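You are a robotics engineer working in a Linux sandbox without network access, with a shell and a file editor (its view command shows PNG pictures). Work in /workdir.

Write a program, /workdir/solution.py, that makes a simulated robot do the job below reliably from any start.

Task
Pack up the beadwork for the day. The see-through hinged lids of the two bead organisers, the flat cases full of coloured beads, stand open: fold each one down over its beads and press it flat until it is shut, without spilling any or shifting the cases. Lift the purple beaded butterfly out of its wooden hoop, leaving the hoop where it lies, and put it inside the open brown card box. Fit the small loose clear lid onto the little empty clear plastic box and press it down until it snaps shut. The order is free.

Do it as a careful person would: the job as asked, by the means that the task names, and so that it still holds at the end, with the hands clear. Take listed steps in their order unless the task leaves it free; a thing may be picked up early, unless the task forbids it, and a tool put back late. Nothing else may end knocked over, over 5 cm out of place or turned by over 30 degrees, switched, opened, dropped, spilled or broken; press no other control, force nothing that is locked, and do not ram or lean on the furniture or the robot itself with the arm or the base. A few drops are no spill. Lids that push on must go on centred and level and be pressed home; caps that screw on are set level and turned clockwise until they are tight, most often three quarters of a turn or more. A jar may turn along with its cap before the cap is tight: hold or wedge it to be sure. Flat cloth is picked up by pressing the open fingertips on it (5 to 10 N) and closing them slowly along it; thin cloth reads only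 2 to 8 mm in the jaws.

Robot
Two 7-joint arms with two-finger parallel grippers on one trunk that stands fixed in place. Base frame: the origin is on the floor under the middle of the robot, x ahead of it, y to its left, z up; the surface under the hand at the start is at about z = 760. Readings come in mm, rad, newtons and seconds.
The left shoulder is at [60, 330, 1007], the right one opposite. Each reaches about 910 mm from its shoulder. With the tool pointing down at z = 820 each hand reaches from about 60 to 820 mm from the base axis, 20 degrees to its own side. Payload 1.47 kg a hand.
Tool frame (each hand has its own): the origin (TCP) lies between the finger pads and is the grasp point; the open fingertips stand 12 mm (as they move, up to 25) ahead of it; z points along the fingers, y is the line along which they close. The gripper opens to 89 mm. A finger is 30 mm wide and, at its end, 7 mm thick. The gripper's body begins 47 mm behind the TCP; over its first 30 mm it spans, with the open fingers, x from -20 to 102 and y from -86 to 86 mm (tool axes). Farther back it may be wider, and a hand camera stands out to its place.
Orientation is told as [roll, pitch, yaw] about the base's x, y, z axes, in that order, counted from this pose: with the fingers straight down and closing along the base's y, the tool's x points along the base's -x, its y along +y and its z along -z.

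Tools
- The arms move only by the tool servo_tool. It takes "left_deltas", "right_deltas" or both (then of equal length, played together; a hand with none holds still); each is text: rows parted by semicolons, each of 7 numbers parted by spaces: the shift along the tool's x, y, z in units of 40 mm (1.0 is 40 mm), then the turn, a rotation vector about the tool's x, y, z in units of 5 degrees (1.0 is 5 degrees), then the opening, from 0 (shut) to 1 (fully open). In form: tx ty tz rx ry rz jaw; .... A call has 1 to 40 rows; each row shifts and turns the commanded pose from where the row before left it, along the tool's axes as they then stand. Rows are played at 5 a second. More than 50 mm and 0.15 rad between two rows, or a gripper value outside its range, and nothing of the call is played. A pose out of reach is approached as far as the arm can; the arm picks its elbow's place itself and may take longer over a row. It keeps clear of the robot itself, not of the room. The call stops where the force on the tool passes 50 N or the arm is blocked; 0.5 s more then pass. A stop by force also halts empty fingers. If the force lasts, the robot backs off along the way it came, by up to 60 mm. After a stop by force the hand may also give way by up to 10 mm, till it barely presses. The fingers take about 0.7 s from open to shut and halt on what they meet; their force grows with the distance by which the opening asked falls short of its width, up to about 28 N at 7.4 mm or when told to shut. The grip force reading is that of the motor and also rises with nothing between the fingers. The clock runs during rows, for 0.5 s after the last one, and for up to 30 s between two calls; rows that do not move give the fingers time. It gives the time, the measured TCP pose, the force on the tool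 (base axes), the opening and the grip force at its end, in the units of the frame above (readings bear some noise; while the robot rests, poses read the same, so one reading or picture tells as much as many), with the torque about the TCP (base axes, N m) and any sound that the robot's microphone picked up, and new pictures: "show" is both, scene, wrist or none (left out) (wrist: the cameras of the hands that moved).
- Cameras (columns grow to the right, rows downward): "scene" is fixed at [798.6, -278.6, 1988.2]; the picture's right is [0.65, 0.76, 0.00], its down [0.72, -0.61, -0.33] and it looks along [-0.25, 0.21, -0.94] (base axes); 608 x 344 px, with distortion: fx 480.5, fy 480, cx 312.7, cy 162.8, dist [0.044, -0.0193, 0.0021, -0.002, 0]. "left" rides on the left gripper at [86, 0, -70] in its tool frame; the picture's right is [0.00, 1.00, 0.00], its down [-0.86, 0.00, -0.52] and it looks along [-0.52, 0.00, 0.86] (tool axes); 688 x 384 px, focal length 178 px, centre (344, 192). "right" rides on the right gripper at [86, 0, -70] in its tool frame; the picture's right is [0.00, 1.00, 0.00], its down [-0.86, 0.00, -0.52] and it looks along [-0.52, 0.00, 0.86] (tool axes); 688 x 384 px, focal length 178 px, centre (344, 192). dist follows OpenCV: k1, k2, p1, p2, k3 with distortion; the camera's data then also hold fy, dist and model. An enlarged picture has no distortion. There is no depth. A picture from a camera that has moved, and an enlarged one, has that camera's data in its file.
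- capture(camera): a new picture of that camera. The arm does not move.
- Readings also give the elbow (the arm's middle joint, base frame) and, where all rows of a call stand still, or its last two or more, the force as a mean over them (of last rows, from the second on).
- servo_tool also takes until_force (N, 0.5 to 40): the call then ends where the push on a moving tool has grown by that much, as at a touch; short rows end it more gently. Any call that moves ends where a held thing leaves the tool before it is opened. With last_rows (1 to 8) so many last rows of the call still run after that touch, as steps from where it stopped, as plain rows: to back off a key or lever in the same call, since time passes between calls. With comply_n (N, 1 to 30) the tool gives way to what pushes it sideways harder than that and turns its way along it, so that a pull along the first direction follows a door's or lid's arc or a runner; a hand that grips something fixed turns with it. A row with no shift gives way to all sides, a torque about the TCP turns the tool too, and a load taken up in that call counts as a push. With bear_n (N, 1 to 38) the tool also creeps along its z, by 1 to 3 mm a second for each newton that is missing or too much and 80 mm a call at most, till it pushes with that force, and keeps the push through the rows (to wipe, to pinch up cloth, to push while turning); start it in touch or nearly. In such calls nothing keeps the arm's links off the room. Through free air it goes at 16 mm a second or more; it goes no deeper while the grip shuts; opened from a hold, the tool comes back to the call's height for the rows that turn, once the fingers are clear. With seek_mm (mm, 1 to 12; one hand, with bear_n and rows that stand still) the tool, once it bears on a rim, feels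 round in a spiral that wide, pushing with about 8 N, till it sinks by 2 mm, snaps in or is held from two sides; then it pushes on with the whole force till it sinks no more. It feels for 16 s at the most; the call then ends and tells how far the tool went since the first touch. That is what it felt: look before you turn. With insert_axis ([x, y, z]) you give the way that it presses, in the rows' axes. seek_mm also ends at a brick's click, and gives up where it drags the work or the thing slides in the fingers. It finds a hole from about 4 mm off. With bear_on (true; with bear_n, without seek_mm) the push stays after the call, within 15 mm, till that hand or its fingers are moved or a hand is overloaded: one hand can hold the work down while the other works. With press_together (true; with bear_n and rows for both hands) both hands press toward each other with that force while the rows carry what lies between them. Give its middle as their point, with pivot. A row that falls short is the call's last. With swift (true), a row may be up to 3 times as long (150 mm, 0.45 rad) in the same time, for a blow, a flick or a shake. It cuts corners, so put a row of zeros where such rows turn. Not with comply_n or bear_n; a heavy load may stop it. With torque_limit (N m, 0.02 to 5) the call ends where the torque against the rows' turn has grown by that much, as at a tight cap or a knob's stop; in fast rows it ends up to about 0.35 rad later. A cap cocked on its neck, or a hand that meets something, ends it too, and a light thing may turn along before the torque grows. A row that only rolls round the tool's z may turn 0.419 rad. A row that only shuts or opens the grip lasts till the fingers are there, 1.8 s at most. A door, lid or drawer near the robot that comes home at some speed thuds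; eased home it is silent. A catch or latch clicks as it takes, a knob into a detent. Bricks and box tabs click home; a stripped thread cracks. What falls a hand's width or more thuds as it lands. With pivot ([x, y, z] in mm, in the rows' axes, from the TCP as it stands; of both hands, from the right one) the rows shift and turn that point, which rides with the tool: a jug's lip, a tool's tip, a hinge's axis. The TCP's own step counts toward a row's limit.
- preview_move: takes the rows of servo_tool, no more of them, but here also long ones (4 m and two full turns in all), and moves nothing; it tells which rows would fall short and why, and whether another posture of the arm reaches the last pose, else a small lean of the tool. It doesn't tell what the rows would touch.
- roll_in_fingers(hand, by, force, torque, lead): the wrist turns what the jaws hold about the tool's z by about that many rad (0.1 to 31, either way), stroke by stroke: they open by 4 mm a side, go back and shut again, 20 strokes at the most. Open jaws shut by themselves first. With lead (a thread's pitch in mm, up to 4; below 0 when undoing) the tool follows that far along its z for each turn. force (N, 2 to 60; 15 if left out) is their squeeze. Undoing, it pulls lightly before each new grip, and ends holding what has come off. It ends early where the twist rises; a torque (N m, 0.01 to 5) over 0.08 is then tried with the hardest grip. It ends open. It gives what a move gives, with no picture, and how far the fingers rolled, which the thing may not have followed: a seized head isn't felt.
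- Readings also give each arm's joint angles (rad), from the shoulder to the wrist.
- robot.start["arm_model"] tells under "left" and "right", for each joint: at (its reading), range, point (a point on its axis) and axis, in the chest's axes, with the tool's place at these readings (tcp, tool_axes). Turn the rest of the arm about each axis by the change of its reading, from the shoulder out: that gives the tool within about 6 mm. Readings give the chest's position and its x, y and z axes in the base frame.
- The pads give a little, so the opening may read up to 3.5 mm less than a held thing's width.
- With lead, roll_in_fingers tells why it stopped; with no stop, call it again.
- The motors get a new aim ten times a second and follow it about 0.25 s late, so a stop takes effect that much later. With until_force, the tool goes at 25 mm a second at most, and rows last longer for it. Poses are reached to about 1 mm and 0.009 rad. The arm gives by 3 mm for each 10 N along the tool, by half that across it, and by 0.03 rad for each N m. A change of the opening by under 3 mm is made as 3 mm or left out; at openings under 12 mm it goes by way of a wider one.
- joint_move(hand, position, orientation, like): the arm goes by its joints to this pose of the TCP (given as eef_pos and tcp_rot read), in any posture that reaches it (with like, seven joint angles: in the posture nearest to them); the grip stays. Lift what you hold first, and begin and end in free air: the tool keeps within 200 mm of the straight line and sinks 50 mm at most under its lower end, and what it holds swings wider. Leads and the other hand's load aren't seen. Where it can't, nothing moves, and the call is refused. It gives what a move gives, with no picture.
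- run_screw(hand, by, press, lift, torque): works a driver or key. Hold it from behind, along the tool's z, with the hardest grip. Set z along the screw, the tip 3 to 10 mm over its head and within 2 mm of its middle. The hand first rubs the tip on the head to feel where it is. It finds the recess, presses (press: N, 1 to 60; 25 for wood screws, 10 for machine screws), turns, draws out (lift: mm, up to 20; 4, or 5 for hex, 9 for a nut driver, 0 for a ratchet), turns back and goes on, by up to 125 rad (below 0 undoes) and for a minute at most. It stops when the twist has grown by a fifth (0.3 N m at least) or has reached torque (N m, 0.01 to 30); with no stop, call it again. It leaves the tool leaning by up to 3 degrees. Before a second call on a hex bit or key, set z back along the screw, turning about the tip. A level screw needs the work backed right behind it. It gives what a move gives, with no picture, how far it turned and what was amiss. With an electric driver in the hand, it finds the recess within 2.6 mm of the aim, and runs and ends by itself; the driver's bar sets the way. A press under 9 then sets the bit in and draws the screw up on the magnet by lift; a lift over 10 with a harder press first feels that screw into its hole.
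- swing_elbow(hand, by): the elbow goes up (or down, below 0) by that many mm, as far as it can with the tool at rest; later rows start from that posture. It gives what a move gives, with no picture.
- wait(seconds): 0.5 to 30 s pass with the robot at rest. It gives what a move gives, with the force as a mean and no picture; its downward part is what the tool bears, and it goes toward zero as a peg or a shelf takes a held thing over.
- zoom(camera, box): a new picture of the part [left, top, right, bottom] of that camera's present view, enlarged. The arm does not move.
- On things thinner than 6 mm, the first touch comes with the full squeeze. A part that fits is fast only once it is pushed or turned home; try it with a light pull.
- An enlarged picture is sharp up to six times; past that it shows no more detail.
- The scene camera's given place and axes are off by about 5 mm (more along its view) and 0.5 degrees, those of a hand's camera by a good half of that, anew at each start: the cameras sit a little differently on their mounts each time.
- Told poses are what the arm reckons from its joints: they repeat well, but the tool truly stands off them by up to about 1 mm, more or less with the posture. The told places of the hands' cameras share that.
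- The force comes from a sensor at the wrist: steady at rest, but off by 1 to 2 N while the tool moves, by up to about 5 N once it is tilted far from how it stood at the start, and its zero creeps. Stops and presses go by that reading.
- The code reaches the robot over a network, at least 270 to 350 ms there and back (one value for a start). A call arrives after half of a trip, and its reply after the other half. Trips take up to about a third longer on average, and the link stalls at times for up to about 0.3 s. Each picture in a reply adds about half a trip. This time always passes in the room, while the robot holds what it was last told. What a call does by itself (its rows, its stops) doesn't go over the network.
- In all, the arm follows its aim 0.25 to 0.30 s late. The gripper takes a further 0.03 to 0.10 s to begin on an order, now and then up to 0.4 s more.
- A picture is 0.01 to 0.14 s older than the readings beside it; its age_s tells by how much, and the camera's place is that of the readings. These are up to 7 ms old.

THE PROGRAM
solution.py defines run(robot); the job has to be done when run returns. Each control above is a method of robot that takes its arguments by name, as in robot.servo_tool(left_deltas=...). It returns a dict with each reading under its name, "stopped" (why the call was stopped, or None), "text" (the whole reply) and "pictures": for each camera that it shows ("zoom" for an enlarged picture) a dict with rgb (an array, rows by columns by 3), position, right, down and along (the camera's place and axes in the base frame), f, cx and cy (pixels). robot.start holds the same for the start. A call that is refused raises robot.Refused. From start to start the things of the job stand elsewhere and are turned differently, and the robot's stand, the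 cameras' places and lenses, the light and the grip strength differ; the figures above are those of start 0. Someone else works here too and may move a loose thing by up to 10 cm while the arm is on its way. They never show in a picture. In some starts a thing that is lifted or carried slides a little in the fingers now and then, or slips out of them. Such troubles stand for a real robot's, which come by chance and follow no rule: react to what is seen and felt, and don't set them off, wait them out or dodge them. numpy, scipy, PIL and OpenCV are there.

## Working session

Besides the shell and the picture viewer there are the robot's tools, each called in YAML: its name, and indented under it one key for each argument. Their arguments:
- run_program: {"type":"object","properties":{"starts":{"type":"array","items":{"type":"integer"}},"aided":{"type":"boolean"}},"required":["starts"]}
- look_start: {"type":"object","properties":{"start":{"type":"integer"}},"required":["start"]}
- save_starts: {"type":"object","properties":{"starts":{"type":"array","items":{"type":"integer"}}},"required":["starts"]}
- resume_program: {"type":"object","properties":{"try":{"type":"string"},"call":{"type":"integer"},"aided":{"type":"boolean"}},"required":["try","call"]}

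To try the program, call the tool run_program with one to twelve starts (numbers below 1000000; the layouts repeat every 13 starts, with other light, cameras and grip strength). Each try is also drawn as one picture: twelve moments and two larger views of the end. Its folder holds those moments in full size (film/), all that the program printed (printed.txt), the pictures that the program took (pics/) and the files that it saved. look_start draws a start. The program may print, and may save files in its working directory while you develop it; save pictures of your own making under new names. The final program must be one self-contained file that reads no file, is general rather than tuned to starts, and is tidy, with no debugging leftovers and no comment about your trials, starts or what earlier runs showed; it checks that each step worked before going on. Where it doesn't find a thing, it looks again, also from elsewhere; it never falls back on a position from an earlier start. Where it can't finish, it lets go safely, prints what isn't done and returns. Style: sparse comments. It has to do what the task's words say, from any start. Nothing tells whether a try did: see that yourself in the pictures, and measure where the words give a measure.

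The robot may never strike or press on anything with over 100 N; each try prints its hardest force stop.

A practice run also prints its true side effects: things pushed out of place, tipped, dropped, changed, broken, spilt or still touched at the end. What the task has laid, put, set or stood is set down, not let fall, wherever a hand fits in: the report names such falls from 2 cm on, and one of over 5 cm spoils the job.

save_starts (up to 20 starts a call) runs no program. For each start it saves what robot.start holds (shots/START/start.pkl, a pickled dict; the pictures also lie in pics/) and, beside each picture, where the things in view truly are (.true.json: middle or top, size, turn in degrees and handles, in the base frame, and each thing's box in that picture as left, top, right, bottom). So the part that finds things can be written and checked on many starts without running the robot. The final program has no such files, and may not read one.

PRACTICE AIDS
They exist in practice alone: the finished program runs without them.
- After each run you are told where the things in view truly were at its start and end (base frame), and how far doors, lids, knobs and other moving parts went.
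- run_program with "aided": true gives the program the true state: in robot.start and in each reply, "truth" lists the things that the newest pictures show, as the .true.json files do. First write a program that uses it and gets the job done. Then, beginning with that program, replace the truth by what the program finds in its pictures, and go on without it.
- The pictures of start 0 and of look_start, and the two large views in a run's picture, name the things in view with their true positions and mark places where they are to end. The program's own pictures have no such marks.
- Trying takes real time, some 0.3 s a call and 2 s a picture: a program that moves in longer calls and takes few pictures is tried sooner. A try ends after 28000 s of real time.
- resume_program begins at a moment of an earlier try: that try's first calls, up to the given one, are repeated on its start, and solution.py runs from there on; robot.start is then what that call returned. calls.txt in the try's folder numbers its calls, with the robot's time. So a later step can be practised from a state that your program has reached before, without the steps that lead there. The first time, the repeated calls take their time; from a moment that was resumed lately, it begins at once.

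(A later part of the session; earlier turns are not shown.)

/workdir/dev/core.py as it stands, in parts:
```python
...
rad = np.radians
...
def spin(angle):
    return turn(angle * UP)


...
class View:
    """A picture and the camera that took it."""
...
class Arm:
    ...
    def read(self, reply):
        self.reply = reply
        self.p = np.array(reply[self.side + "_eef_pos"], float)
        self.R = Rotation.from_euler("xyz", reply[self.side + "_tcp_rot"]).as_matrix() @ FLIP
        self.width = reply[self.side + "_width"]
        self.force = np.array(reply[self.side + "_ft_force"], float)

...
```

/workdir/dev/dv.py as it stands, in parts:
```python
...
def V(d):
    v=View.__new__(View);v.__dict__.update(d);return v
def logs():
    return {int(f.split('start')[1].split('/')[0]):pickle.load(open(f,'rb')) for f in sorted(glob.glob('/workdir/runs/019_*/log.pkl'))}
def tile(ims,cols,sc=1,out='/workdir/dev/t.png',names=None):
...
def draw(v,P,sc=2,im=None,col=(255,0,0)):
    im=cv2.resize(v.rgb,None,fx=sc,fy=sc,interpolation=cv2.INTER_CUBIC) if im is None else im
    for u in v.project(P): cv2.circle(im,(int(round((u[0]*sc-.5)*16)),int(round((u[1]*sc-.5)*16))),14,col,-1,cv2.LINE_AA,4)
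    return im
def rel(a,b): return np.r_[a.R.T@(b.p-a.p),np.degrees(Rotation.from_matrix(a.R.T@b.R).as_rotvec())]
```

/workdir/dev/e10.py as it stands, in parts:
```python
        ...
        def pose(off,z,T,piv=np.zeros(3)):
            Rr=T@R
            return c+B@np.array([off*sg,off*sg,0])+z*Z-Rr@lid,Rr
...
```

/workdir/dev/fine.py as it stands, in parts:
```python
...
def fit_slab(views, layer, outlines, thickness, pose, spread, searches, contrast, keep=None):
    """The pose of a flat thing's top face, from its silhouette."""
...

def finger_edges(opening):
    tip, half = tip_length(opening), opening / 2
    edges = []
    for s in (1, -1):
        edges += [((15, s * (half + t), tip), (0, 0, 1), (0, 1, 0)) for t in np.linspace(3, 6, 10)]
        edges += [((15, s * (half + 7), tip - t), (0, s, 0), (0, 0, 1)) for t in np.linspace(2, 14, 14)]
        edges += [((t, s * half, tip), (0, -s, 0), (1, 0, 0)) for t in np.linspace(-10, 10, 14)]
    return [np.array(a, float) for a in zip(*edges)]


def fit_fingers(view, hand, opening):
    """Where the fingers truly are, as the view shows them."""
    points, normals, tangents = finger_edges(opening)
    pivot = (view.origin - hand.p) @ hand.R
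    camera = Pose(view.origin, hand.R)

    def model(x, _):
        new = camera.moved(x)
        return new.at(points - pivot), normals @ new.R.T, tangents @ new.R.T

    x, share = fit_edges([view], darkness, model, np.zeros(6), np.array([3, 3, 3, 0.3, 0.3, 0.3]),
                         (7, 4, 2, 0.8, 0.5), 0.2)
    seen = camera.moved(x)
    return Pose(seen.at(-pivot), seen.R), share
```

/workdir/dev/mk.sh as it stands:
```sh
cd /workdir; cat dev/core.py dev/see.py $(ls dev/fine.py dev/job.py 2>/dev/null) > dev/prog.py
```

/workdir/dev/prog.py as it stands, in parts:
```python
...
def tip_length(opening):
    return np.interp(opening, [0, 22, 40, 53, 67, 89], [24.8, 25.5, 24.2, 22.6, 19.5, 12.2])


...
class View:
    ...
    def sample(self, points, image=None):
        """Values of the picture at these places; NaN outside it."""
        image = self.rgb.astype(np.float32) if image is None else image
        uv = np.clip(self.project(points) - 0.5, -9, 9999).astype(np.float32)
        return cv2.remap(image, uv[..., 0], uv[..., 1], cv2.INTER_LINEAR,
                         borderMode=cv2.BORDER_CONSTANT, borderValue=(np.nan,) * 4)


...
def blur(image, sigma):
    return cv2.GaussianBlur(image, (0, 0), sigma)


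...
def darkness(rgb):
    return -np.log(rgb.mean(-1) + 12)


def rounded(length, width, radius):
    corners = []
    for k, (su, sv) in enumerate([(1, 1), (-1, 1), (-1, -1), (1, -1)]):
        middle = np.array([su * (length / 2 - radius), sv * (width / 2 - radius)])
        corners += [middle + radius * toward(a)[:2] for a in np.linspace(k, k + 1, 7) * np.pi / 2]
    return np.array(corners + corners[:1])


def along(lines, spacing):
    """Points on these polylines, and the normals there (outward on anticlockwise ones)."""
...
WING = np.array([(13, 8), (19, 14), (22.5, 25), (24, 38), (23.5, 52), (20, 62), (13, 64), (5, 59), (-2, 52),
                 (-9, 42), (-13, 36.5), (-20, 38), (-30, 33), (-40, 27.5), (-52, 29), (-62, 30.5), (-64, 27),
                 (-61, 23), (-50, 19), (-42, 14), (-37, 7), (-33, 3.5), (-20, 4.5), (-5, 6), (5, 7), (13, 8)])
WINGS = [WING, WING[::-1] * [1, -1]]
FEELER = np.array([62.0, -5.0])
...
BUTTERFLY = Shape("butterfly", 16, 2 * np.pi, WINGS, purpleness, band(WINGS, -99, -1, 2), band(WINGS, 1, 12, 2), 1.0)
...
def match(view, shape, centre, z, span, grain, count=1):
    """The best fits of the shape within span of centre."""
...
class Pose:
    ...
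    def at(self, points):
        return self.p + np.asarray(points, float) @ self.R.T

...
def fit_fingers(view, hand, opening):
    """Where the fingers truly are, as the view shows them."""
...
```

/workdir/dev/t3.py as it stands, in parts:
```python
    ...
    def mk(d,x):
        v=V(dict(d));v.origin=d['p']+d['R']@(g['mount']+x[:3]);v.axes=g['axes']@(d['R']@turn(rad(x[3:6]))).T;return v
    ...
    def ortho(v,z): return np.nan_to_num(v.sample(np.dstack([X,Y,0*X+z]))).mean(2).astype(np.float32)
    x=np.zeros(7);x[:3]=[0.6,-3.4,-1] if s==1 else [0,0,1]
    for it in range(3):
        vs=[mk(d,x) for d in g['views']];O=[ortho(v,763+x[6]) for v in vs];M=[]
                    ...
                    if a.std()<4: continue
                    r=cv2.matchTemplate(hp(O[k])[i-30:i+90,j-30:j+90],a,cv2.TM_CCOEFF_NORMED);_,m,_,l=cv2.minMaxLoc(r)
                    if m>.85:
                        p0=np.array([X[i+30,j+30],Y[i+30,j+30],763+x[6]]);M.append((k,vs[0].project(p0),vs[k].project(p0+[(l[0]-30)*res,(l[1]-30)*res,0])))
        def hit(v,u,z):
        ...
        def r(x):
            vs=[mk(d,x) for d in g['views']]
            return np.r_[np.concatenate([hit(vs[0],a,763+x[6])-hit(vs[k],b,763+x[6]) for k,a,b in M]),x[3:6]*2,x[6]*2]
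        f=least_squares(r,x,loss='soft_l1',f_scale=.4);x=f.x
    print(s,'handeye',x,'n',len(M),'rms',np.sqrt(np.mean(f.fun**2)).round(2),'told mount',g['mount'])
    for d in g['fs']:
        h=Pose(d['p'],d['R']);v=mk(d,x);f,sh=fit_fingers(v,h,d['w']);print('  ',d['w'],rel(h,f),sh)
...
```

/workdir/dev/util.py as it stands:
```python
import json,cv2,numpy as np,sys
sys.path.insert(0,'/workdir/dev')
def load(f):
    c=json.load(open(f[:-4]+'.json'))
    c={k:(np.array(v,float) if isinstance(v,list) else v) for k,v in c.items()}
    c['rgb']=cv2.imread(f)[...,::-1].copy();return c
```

```bash
cd /workdir; python - <<'E'
import re
s=open('dev/t3.py').read()
s=s.replace("x=np.zeros(7);x[:3]=[0.6,-3.4,-1] if s==1 else [0,0,1]","""x=np.zeros(7);d=g['fs'][0];h=Pose(d['p'],d['R']);f,_=fit_fingers(mk(d,x),h,d['w']);x[:3]=-rel(h,f)[:3];print('fingers',x)""")
s=s.replace("[i-30:i+90,j-30:j+90]","[i-16:i+76,j-16:j+76]").replace("(l[0]-30)*res,(l[1]-30)*res","(l[0]-16)*res,(l[1]-16)*res").replace("range(3)","range(5)").replace("x[3:6]*2,x[6]*2","x[3:6]*3,x[6]*3")
s=s.replace("    for d in g['fs']:","    e=f.fun[:-4].reshape(-1,2);ks=np.array([m[0] for m in M]);print([np.round(np.median(e[ks==k],0),1).tolist() for k in range(1,10)])\n    for d in g['fs']:")
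open('dev/t3.py','w').write(s)
E
cd dev; python t3.py
```

```text
fingers [ 0.9  -3.22 -1.42  0.    0.    0.    0.  ]
1 handeye [ 0.69 -1.43 -1.88 -0.   -0.13  1.08  0.83] n 225 rms 0.42 told mount [ 86.4    0.67 -69.4 ]
[[0.2, 0.6], [0.0, 0.4], [0.8, 0.4], [0.0, 0.0], [-0.2, 0.4], [-0.4, 0.2], [0.4, -0.0], [-0.4, -0.4], [-0.2, 0.2]]
   54.7 [-0.52 -0.03 -0.57 -0.37  0.06  0.52] 0.8289473684210527
   24.8 [-0.02  0.28 -1.21  0.08  0.01  0.72] 1.0
   0.0 [ 1.84  1.63 -3.93 -0.13 -0.02 -0.06] 0.47368421052631576
   42.8 [-0.35  0.21 -0.62 -0.24 -0.01  0.55] 0.868421052631579
   79.7 [-0.74 -0.19  0.32 -0.46  0.13  0.4 ] 0.7105263157894737
fingers [-0.37 -0.18  1.3   0.    0.    0.    0.  ]
7 handeye [ 0.36  0.63 -2.14  0.36  0.23  0.13 -0.04] n 225 rms 0.33 told mount [ 85.9    0.46 -69.1 ]
[[-0.4, -0.2], [-0.0, 0.0], [0.8, 0.4], [-0.1, 0.2], [0.2, 0.4], [-0.0, 0.0], [0.6, -0.4], [-0.0, -0.4], [-0.2, 0.4]]
   55.0 [ 1.09  0.08 -3.16 -0.03  0.02  0.04] 0.631578947368421
   25.0 [ 0.8   0.12 -2.85  0.04 -0.01  0.09] 1.0
   0.0 [ 1.52  1.17 -4.11 -0.13 -0.03 -0.21] 0.5394736842105263
   43.3 [ 1.    0.09 -2.94 -0.02  0.03  0.06] 0.9868421052631579
   80.0 [ 0.67  0.11 -2.16  0.    0.01  0.07] 0.6447368421052632
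```

```bash
cd /workdir; cat > dev/t4.py <<'E'
from dv import *
import prog
D=[]
G=logs()
for s in G: D.append(G[s]['fr'])
D.append(G[3]['fl'])
for s in [1,7]:
    g=pickle.load(open(f'../runs/020_start{s}/log.pkl','rb'));D+=[d for d in g['fs'] if 10<d['w']<70]
def run(q,verbose=False):
    def fe(opening):
        tip,half=tip_length(opening)-1.9,opening/2;edges=[]
        for s in (1,-1):
            edges += [((15.3, s * (half + t), tip), (0, 0, 1), (0, 1, 0)) for t in np.linspace(3, 6, 10)]
            edges += [((15.3, s * (half + q[0]), tip - t), (0, s, 0), (0, 0, 1)) for t in np.linspace(3, 14, 14)]
            edges += [((t, s * (half+q[1]), tip), (0, -s, 0), (1, 0, 0)) for t in np.linspace(-9, 9, 14)]
        return [np.array(a,float) for a in zip(*edges)]
    prog.finger_edges=fe;out=[]
    for d in D:
        v=V(d);h=Pose(d['p'],d['R']);f,sh=fit_fingers(v,h,d['w'])
        P,N,T=fe(d['w']);o=np.arange(-1.5,1.51,.02);im=darkness(blur(v.rgb.astype(np.float32),.7)).astype(np.float32)
        pr=v.sample(f.at(P)[:,None]+o[:,None]*(N@f.R.T)[:,None],im);e=o[np.nan_to_num(-gaussian_filter1d(pr,6,axis=1,order=1)).argmax(1)]
        r=[np.median(e[a:b]) for a,b in[(0,10),(38,48),(10,24),(48,62),(24,38),(62,76)]];out.append(r)
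        if verbose: print(d['w'],rel(h,f),'%.2f'%sh,np.array(r))
    return np.mean(out,0)
q=np.array([7,0.])
for i in range(4):
    r=run(q);print(q,r);q+=[(r[2]+r[3]+r[4]+r[5])/2,0]
run(q,True)
E
cd dev; python t4.py
```

```text
[7. 0.] [-0.02 -0.02  0.05  0.03  0.15  0.21]
[7.22 0.  ] [-0.01 -0.03  0.02  0.02  0.02  0.04]
[7.27 0.  ] [-0.01 -0.01 -0.    0.01  0.01  0.01]
[7.28 0.  ] [ 0.   -0.01 -0.01 -0.    0.    0.01]
54.8 [ 1.05 -3.79 -3.94  0.06  0.01  0.13] 1.00 [ 0.   -0.06  0.02  0.06  0.04  0.04]
54.7 [-1.32  3.35  3.44  0.07  0.03 -0.17] 1.00 [ 0.02 -0.03  0.   -0.04  0.03  0.  ]
54.7 [-0.39 -0.47  3.59  0.06  0.03 -0.07] 1.00 [ 0.02  0.    0.   -0.02  0.    0.02]
54.7 [-0.43 -3.89 -0.82 -0.03  0.03 -0.22] 1.00 [ 0.   -0.06 -0.02  0.08  0.02  0.08]
55.0 [-0.43  0.16  1.26 -0.24 -0.02  0.06] 1.00 [-0.04 -0.03 -0.02  0.02 -0.01  0.05]
54.7 [ 4.2   1.36 -2.29  0.13  0.03 -0.15] 1.00 [-0.04 -0.02  0.06  0.03  0.03  0.04]
54.7 [-1.38  3.33  3.5   0.08  0.06 -0.13] 0.91 [ 0.04 -0.03  0.02 -0.04  0.02  0.  ]
24.8 [-1.57  3.37  3.77  0.08  0.01 -0.14] 1.00 [ 0.06  0.04 -0.06 -0.08 -0.04 -0.14]
42.8 [-1.73  3.38  4.14  0.14  0.03 -0.16] 1.00 [ 0.01  0.    0.   -0.04  0.   -0.04]
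55.0 [-0.47  0.15  1.29 -0.24  0.01  0.04] 1.00 [-0.02 -0.04  0.    0.03  0.    0.05]
25.0 [-0.8   0.16  1.61 -0.22 -0.   -0.01] 1.00 [ 0.    0.07 -0.06 -0.04 -0.05 -0.04]
43.3 [-0.57  0.18  1.48 -0.14 -0.    0.04] 1.00 [-0.02  0.04 -0.04  0.02 -0.02  0.04]
```

```bash
cd /workdir; python - <<'E'
s=open('dev/fine.py').read()
a=s.index('def finger_edges');b=s.index('def fit_fingers')
s=s[:a]+'''def finger_edges(opening):
    tip, half = tip_length(opening) - 1.9, opening / 2
    edges = []
    for s in (1, -1):
        edges += [((15.3, s * (half + t), tip), (0, 0, 1), (0, 1, 0)) for t in np.linspace(3, 6, 10)]
        edges += [((15.3, s * (half + 7.3), tip - t), (0, s, 0), (0, 0, 1)) for t in np.linspace(3, 14, 14)]
        edges += [((t, s * half, tip), (0, -s, 0), (1, 0, 0)) for t in np.linspace(-9, 9, 14)]
    return [np.array(a, float) for a in zip(*edges)]


'''+s[b:]
open('dev/fine.py','w').write(s)
E
sh dev/mk.sh; cat >> dev/dv.py <<'E'
from util import load
MA=np.array([[0,1,0],[-0.8563,0,-0.5165],[-0.5165,0,0.8563]]);MO=np.array([86.2,0,-69.5])
def old(f,cal=None):
    v=View(load(f));R=Rotation.from_matrix(v.axes.T@MA).as_matrix();h=Pose(v.origin-R@MO,R)
    if cal is not None: v.origin=h.at(cal[0]);v.axes=cal[1]@R.T
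    return v,h
def calib(v,h,w):
    f,sh=fit_fingers(v,h,w);print('cal',rel(h,f),sh);return f.R.T@(v.origin-f.p),v.axes@f.R
def outline3(o,pose,th=0): 
    P=along(o,1.2)[0];P=np.c_[P,0*P[:,0]-th];return pose.at(P)
def pr(tag,p,sh): print(tag,p.p,np.degrees(Rotation.from_matrix(p.R).as_euler('xyz')),'%.2f'%sh)
E
cat > dev/t5.py <<'E'
from dv import *
B='../runs/012_start2/pics/%03d_zoom.png'
cal=calib(*old(B%6),54.7);ims=[]
LID=[rounded(53,43,9)];BOX=[rounded(50,40,7.5)]
def blue(rgb): return np.log(rgb[...,2]+12)
for n in [3,6,12,15,17]:
    v,h=old(B%n,cal)
    if n<10: g=Pose(np.array([430,-110,765.]),spin(rad(90)));spread=[3,3,1,.3,.3,3]
    else: g=Pose(h.at([0,0,19.4]),h.R@np.diag([1,-1,-1]));spread=[3,.5,1,.3,3,.5]
    keep=None if n<10 else (lambda p:(np.abs(p[:,1])<20)|(p[:,0]>17))
    p,sh=fit_slab([v],blueness,LID,5,g,spread,(4,2,1,.6),.06,keep);pr(('lid',n),p,sh);print('     in hand',rel(h,p)[:3],rel(g,p))
    im=draw(v,outline3(LID,p),2);draw(v,outline3(LID,p,5),2,im,(0,255,0))
    if n>12:
        p,sh=fit_slab([v],blue,BOX,0,Pose(np.array([336,-181,777.5]),spin(rad(-19))),[3,3,1,.1,.1,3],(4,2,1,.6),.1);pr(('box',n),p,sh);draw(v,outline3(BOX,p),2,im,(0,0,255))
    ims.append(im[:,350:1050])
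v,h=old(B%27,cal);p,sh=fit_slab([v],blueness,LID,5,Pose(np.array([336,-181,779.5]),spin(rad(-19))),[3,3,1,.1,.1,3],(4,2,1,.6),.06);pr('closed',p,sh);ims.append(draw(v,outline3(LID,p),2)[:,350:1050])
tile(ims,3,0.9)
E
cd dev; python t5.py
```

```text
cal [-2.23  3.47  4.81  0.07  0.04 -0.1 ] 0.8947368421052632
('lid', 3) [ 429.33 -109.07  765.28] [ 0.04 -0.05 89.97] 0.96
     in hand [ 0.65  0.37 64.82] [ 0.93  0.67  0.28  0.04 -0.05 -0.03]
('lid', 6) [ 429.36 -108.69  764.9 ] [ 0.07  0.15 89.95] 0.95
     in hand [ 0.2  -0.01 25.07] [ 1.31  0.64 -0.1   0.07  0.15 -0.05]
('lid', 12) [ 429.05 -109.22  795.11] [-0.13  0.95 89.73] 1.00
     in hand [-0.12  0.07 19.59] [-0.12 -0.07 -0.19 -0.    0.82 -0.12]
('lid', 15) [ 335.28 -180.35  810.04] [ -0.09   0.11 -18.91] 0.68
     in hand [ 0.04  0.04 19.22] [ 0.04 -0.04  0.18 -0.03  0.14 -0.01]
('box', 15) [ 336.61 -180.18  779.62] [ -0.     0.   -18.88] 0.99
('lid', 17) [ 336.09 -180.73  786.76] [ -0.06   5.19 -18.95] 0.80
     in hand [ 1.22  0.1  20.47] [ 1.22 -0.1  -1.07  0.02  5.23 -0.06]
('box', 17) [ 336.56 -180.19  779.04] [ -0.     0.04 -18.8 ] 0.98
closed [ 337.42 -179.1   779.15] [  0.01  -0.02 -19.1 ] 0.76
```

View /workdir/dev/t.png

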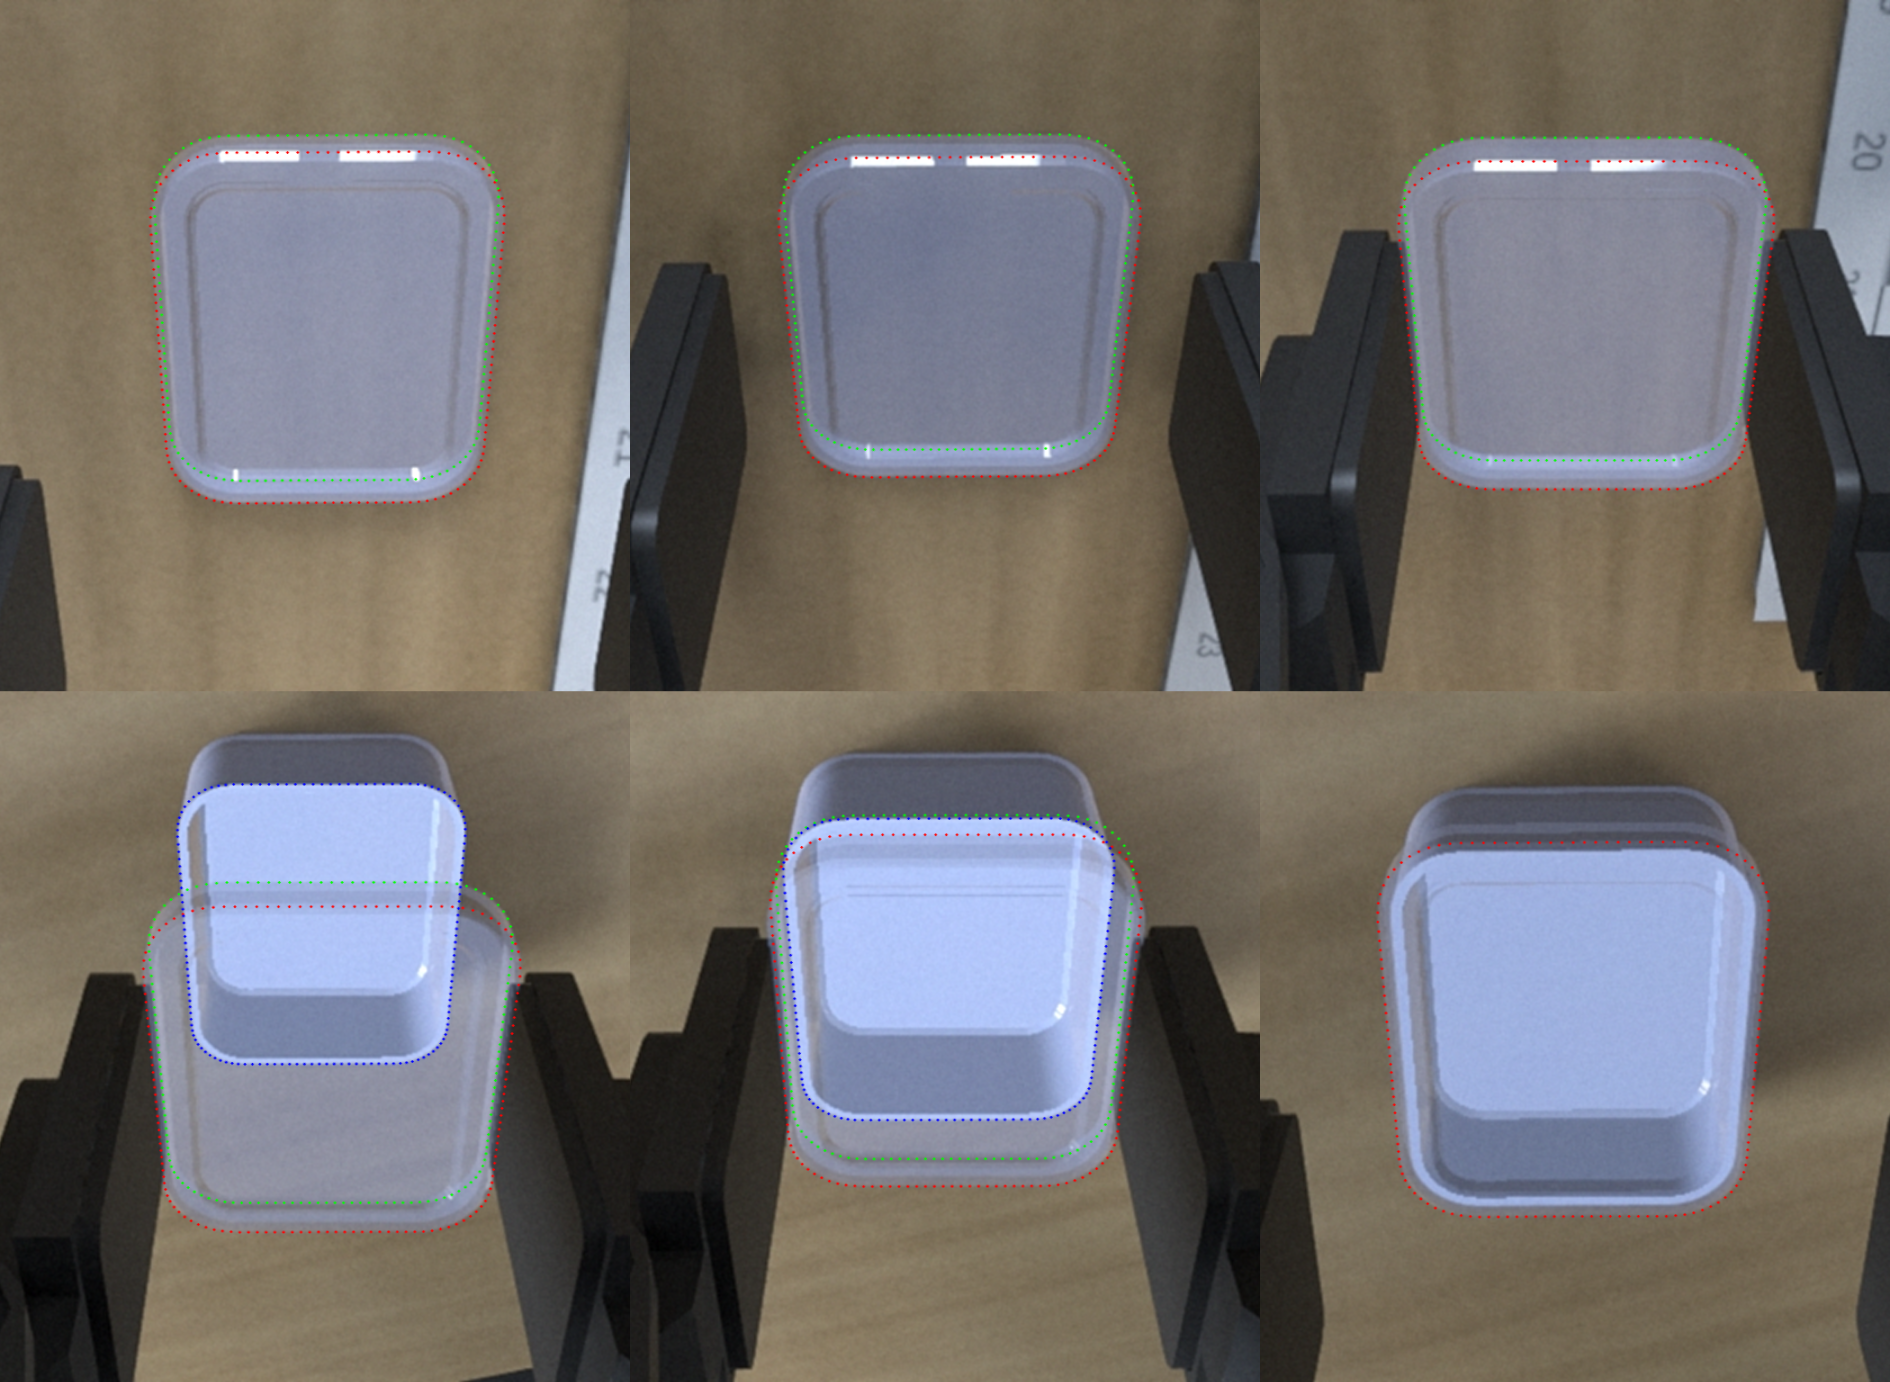

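```bash
cd /workdir; cat > dev/t6.py <<'E'
from dv import *
B='../runs/005_start2/pics/%03d_zoom.png'
cal=calib(*old('../runs/005_start2/pics/000_left.png'),88.7);ims=[]
vs=[old(B%n,cal)[0] for n in [44,46,49,51,54]]
for v in vs:
    f=match(v,BUTTERFLY,np.array([780,60.]),776,30,1)[0];print(v.origin,f.place,np.degrees(f.angle),f.score)
def purple(rgb): return np.clip(np.log((rgb[...,2]+14)/(rgb[...,1]+14)),0,.6)
f=match(vs[1],BUTTERFLY,np.array([780,60.]),776,30,1)[0];g=Pose(f.place,spin(f.angle))
for sel in [(0,2),(0,1),(1,2),(1,),(0,1,2,3,4)]:
    p,sh=fit_slab([vs[i] for i in sel],purple,WINGS,3,g,[5,5,10,10,15,5],(7,4,2.5,1.6),.1);pr(sel,p,sh)
for v in vs[:4]:
    im=draw(v,outline3(WINGS,p),1.4);ims.append(im)
tile(ims,2)
pickle.dump((vs,p),open('fly.pkl','wb'))
E
cd dev; python t6.py
```

```text
cal [-0.34  3.11 -2.09  0.07 -0.07 -0.2 ] 0.9078947368421053
[770.77 131.76 963.83] [785.92  69.16 776.  ] 339.3526007460091 1.2444223978097377
[780.07  60.56 963.43] [786.61  68.4  776.  ] 340.5120453349538 1.1018910639900534
[730.97   2.16 963.53] [785.62  67.87 776.  ] 342.4819374042958 1.2027808312141484
[704.68  97.25 958.63] [784.12  69.35 776.  ] 340.87736035373973 1.2696384728590502
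[770.57 152.67 949.31] [786.62  68.78 776.  ] 338.1459023018319 1.304766451469669
(0, 2) [785.55  68.53 778.43] [ -0.55  -9.77 -19.51] 0.50
(0, 1) [785.69  68.54 778.95] [  0.59  -9.74 -19.29] 0.50
(1, 2) [785.73  68.51 778.82] [ -1.02  -9.45 -19.21] 0.47
(1,) [786.16  68.6  780.37] [ -2.08 -13.16 -18.49] 0.48
(0, 1, 2, 3, 4) [785.52  68.53 777.87] [  0.41  -9.26 -19.41] 0.49
```

View /workdir/dev/t.png

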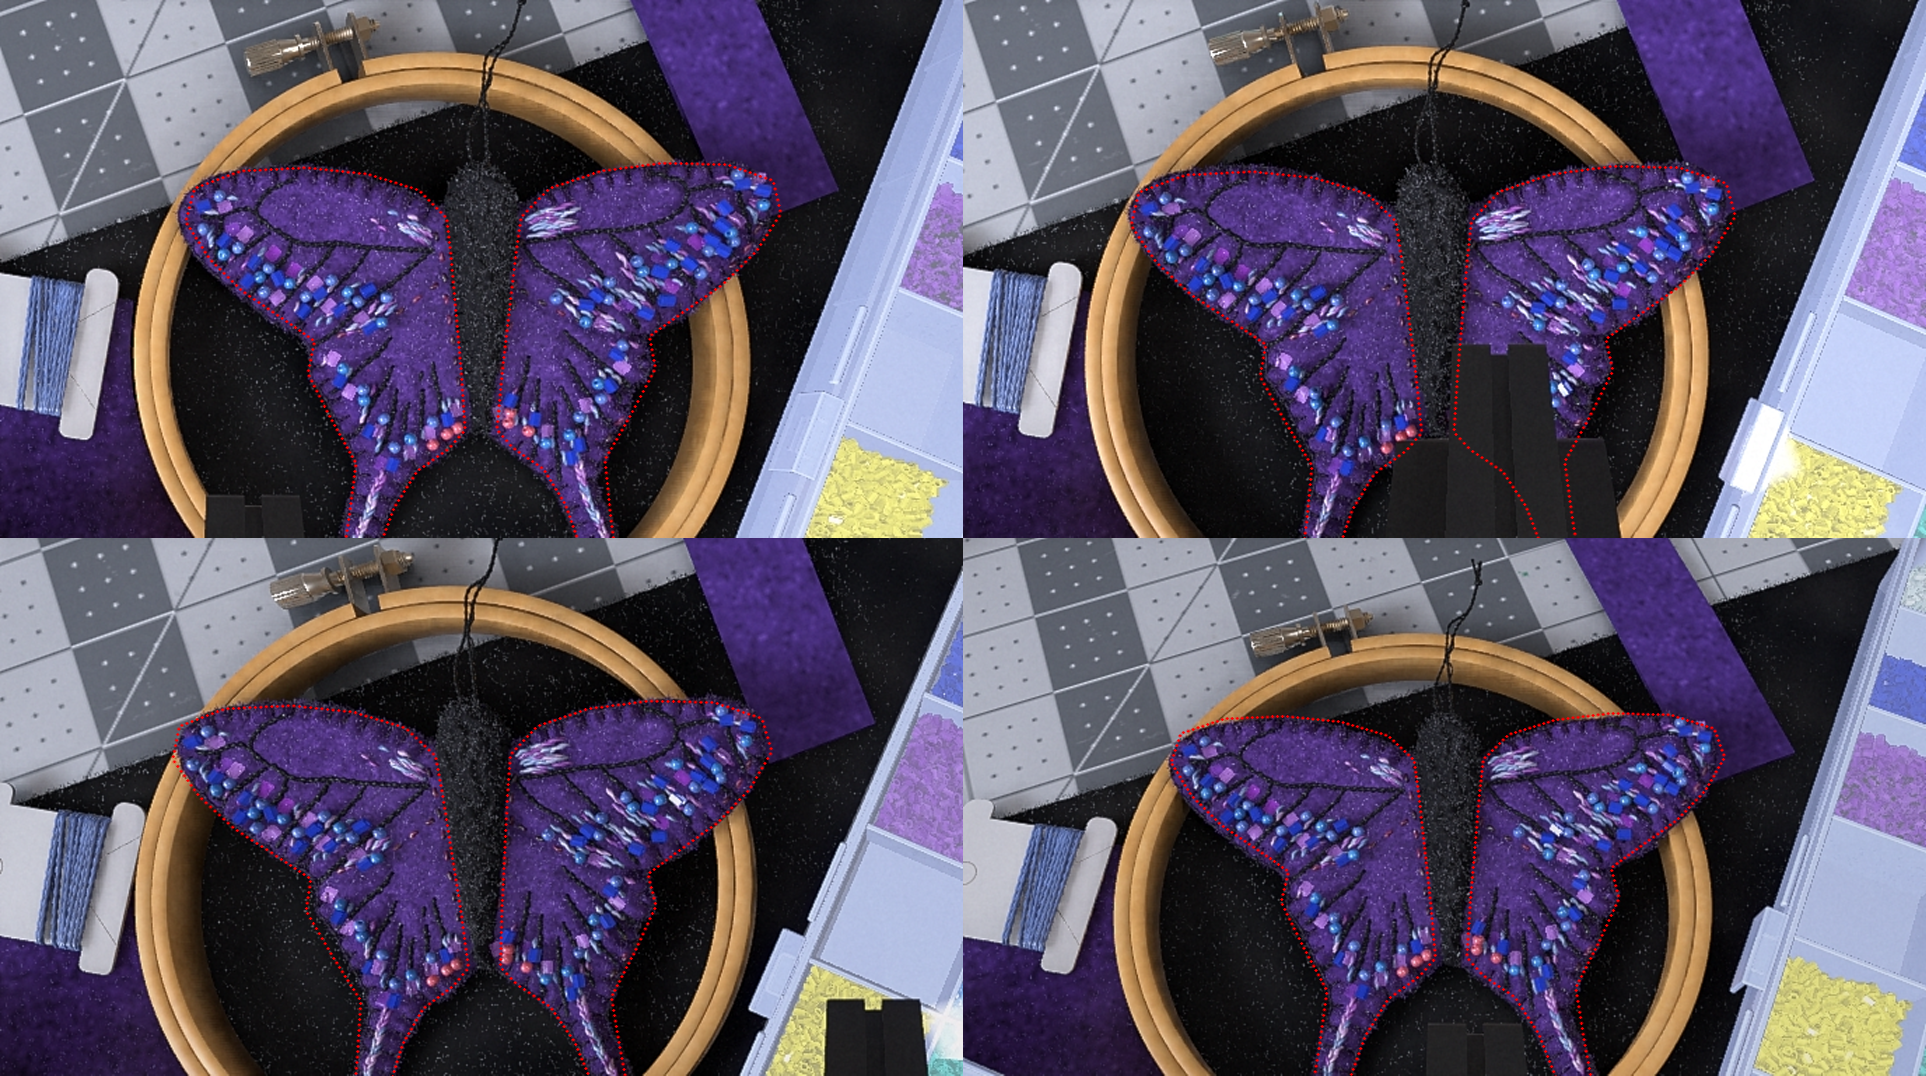

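```bash
cd /workdir; cat > dev/t7.py <<'E'
from dv import *
vs,p=pickle.load(open('fly.pkl','rb'))
def purple(rgb): return np.clip(np.log((rgb[...,2]+14)/(rgb[...,1]+14)),0,.6)
vs=[vs[i] for i in (0,2,3,4)]+[V(G['fly']) for G in []]
res=.15;us=np.arange(30,-70,-res);ws=np.arange(70,-70,-res);U,W=np.meshgrid(us,ws,indexing='ij')
P=p.at(np.dstack([U,W,0*U-1.5]).reshape(-1,3)).reshape(U.shape+(3,))
S=np.array([v.sample(P,purple(blur(v.rgb.astype(np.float32),1.2)).astype(np.float32)) for v in vs]);M=np.nan_to_num(np.nanmedian(S,0))
for u in [15,10,5,0,-5,-10,-15,-20,-25,-30]:
    i=int((30-u)/res);r=M[i-10:i+10].mean(0);m=(np.abs(ws)<11)&(r<.3);print(u,'body %.1f..%.1f mid %.1f'%(ws[m].min(),ws[m].max(),ws[m].mean()))
im=np.dstack([M*400,M[:,::-1]*400,M*0]).astype(np.uint8);im=np.ascontiguousarray(im)
for k in range(-70,70,10):
    y=int((30-k)/res);x=int((70-k)/res);cv2.line(im,(0,y),(2000,y),(0,0,255),1);cv2.line(im,(x,0),(x,2000),(0,0,255),1);cv2.putText(im,str(k),(2,y-2),0,.45,(255,255,255),1);cv2.putText(im,str(k),(x+2,12),0,.45,(255,255,255),1)
cv2.polylines(im,[np.round(np.c_[(70-WING[:,1])/res,(30-WING[:,0])/res]).astype(np.int32)],0,(255,0,255),1)
tile([im],1,1.3)
H=np.vstack(WINGS);
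for a in range(0,181,6):
    o=[]
    for pts in (np.vstack([H,FEELER]),H):
        q=pts@spin(rad(a))[:2,:2].T;e=q.max(0)-q.min(0);o.append(((147-e[0])/2,(127-e[1])/2))
    print(a,np.round(o,1).ravel(),end=' | ')
E
cd dev; python t7.py 2>/dev/null
```

```text
15 body -7.9..8.0 mid 0.1
10 body -7.3..7.4 mid 0.1
5 body -7.1..6.4 mid -0.4
0 body -5.9..6.2 mid 0.2
-5 body -6.4..5.3 mid -0.5
-10 body -5.2..5.0 mid -0.1
-15 body -4.7..4.0 mid -0.4
-20 body -3.8..3.5 mid -0.1
-25 body -2.8..2.2 mid -0.3
-30 body -7.3..1.7 mid -1.5
0 [10.5 -0.5 29.5 -0.5] | 6 [ 9.2 -0.1 25.9 -0.1] | 12 [ 8.6  0.9 22.5  0.9] | 18 [ 8.6  2.5 19.7  2.5] | 24 [ 9.4  4.5 17.   4.5] | 30 [10.9  2.9 14.9  2.9] | 36 [12.9  2.  13.1  2. ] | 42 [12.1  1.7 12.1  1.7] | 48 [11.7  2.1 11.7  2.1] | 54 [12.   3.1 12.   3.1] | 60 [12.9  3.4 12.9  4.9] | 66 [14.5  1.5 14.5  7. ] | 72 [12.5  0.2 12.5  9.7] | 78 [10.9 -0.4 10.9 12.5] | 84 [ 9.9 -0.3  9.9 15.9] | 90 [ 9.5  0.5  9.5 19.5] | 96 [ 9.9 -0.8  9.9 15.9] | 102 [10.9 -1.4 10.9 12.5] | 108 [12.5 -1.4 12.5  9.7] | 114 [14.5 -0.6 14.5  7. ] | 120 [12.9  0.9 12.9  4.9] | 126 [12.   2.9 12.   3.1] | 132 [11.7  2.1 11.7  2.1] | 138 [12.1  1.7 12.1  1.7] | 144 [13.1  2.  13.1  2. ] | 150 [13.4  2.9 14.9  2.9] | 156 [11.5  4.5 17.   4.5] | 162 [10.2  2.5 19.7  2.5] | 168 [ 9.6  0.9 22.5  0.9] | 174 [ 9.7 -0.1 25.9 -0.1] | 180 [10.5 -0.5 29.5 -0.5] | 
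```

View /workdir/dev/t.png

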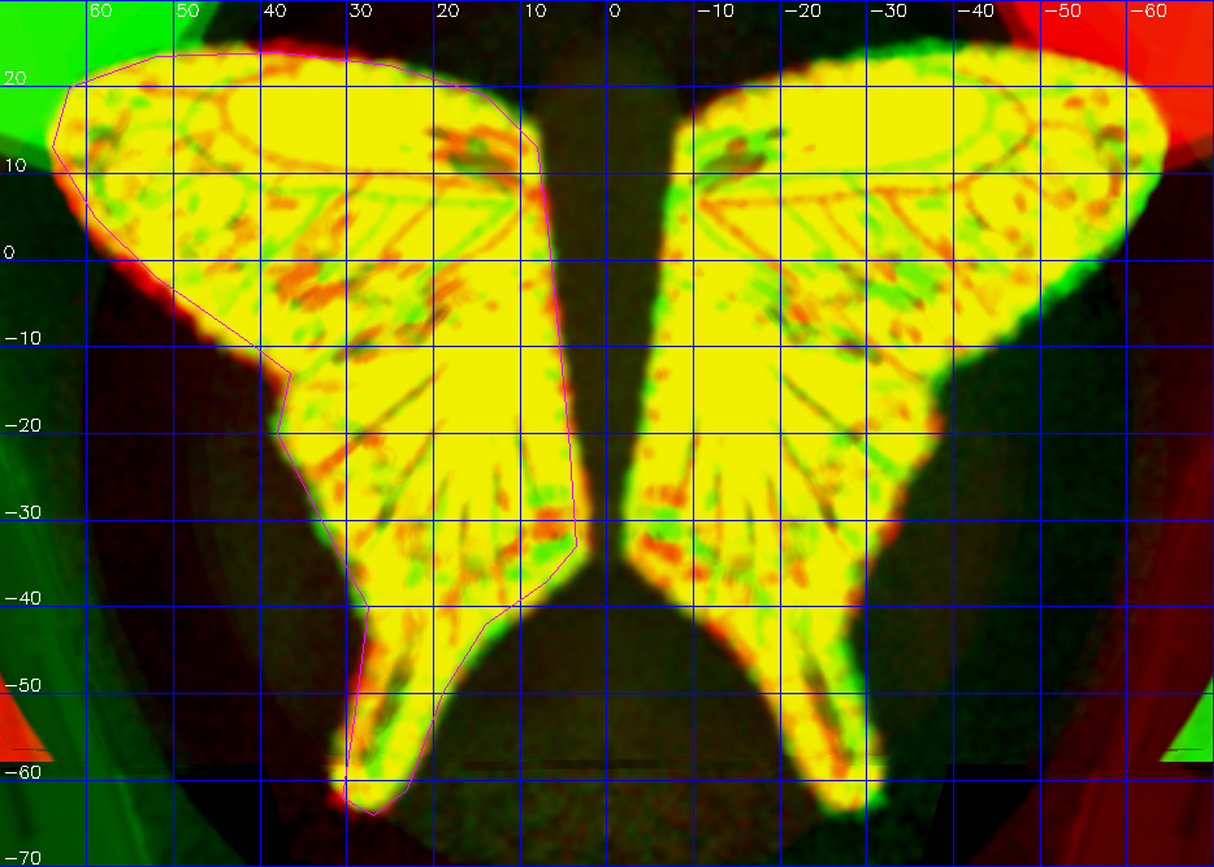

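```bash
cd /workdir; cat runs/017_start2/printed.txt | cut -c1-330; grep -h -A1 "f=" runs/005_start2/printed.txt | grep "{" | tr '\n' ' '; grep -h -i "fall short\|would" runs/*/printed.txt | cut -c1-400 | sort | uniq | head -5
```

```text
(0, 0, 0) z -0.3 [array([ 2. ,  2.6, -0.3]), array([2.6, 1.5, 0.9]), ([336.0, -182.0, 769.0], -19.0, 0), array([-1.7, -1.9,  0.9]), [([334.0, -182.0, 769.0], -20.0, 0), ([334.0, -182.0, 781.0], 160.0, 5)]] [-0.1  0.1 -0.1] [-0.7 -1.9 -2.9] [] [([335.0, -183.0, 769.0], -19.0, 0), ([335.0, -183.0, 778.0], 160.0, 0)]
(1, 1, 0) z -0.2 [array([-2.6, -1.9, -0.2]), array([-2.4, -1.9,  0.6]), ([335.0, -183.0, 769.0], -20.0, 0), array([2. , 1.9, 0.5]), [([337.0, -182.0, 769.0], -21.0, 0), ([337.0, -182.0, 781.0], 159.0, 5)]] [-0.2  0.  -0.2] [ 1.6  1.5 -2.6] [] [([337.0, -182.0, 769.0], -21.0, 0), ([337.0, -182.0, 778.0], 160.0, 0)]
(-1, -1, 0) z -1.0 [array([ 2. ,  1.9, -1. ]), array([1.9, 2.1, 0.1]), ([339.0, -182.0, 769.0], -21.0, 0), array([-2.5, -1.8,  0.3]), [([333.0, -183.0, 769.0], -21.0, 0), ([333.0, -183.0, 781.0], 159.0, 5)]] [-0.4  0.   0.2] [-1.5 -1.  -2.6] [] [([334.0, -184.0, 769.0], -21.0, 0), ([334.0, -183.0, 778.0], 160.0, 0)]
(1, -1, 1.5) z -0.5 [array([-2. , -2.3, -0.5]), array([-2.1, -2.3,  0.4]), ([334.0, -184.0, 769.0], -21.0, 0), array([1.4, 2.1, 0.4]), [([336.0, -184.0, 769.0], -20.0, 0), ([337.0, -184.0, 781.0], 160.0, 5)]] [-0.1  0.2 -0.4] [ 1.1  2.1 -2.6] [] [([336.0, -184.0, 769.0], -20.0, 0), ([336.0, -184.0, 778.0], 160.0, 0)]
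(-1, 1, -1.5) z -0.3 [array([ 2.4,  0.9, -0.3]), array([2.4, 2.4, 0.7]), ([336.0, -184.0, 769.0], -20.0, 0), array([-1.7, -1.5,  0.7]), [([334.0, -183.0, 769.0], -22.0, 0), ([333.0, -184.0, 781.0], 158.0, 5)]] [-0.2  0.2 -0.4] [-1.5 -0.5 -2.7] [] [([334.0, -183.0, 769.0], -22.0, 0), ([334.0, -183.0, 778.0], 158.0, 0)]
{'cut ': 1.5, 'seed': 91.0} {'cut ': -0.0, 'seed': 91.0} {'cut ': -0.0, 'seed': 91.0} {'cut ': -0.0, 'seed': 91.0} {'cut ': -0.0, 'seed': 91.0} {'cut ': -0.0, 'seed': 91.0} {'cut ': -0.0, 'seed': 91.0} {'cut ': -0.0, 'seed': 1.6} {'cut ': -0.0, 'seed': 1.6} {'cut ': -0.0, 'seed': 1.6} {'cut ': -0.0, 'seed': 1.5} {'cut ': -0.0, 'seed': -0.0} {'cut ': -0.0, 'seed': -0.0} {'cut ': -0.0, 'seed': -0.0} {'stopped': None, 'text': 'left hand would fall short: row 1 (row 1: the arm is stretched; short by 91.0 mm and 0.0 rad; no clear posture reaches the last pose from here)', 'left hand would fall short': 'row 1 (row 1: the arm is stretched; short by 91.0 mm and 0.0 rad; no clear posture reaches the last pose from here)', 'truth': [{'name': 'cut bead organiser lid', 'centre': [659.0, -63.0, 831.0], 
```

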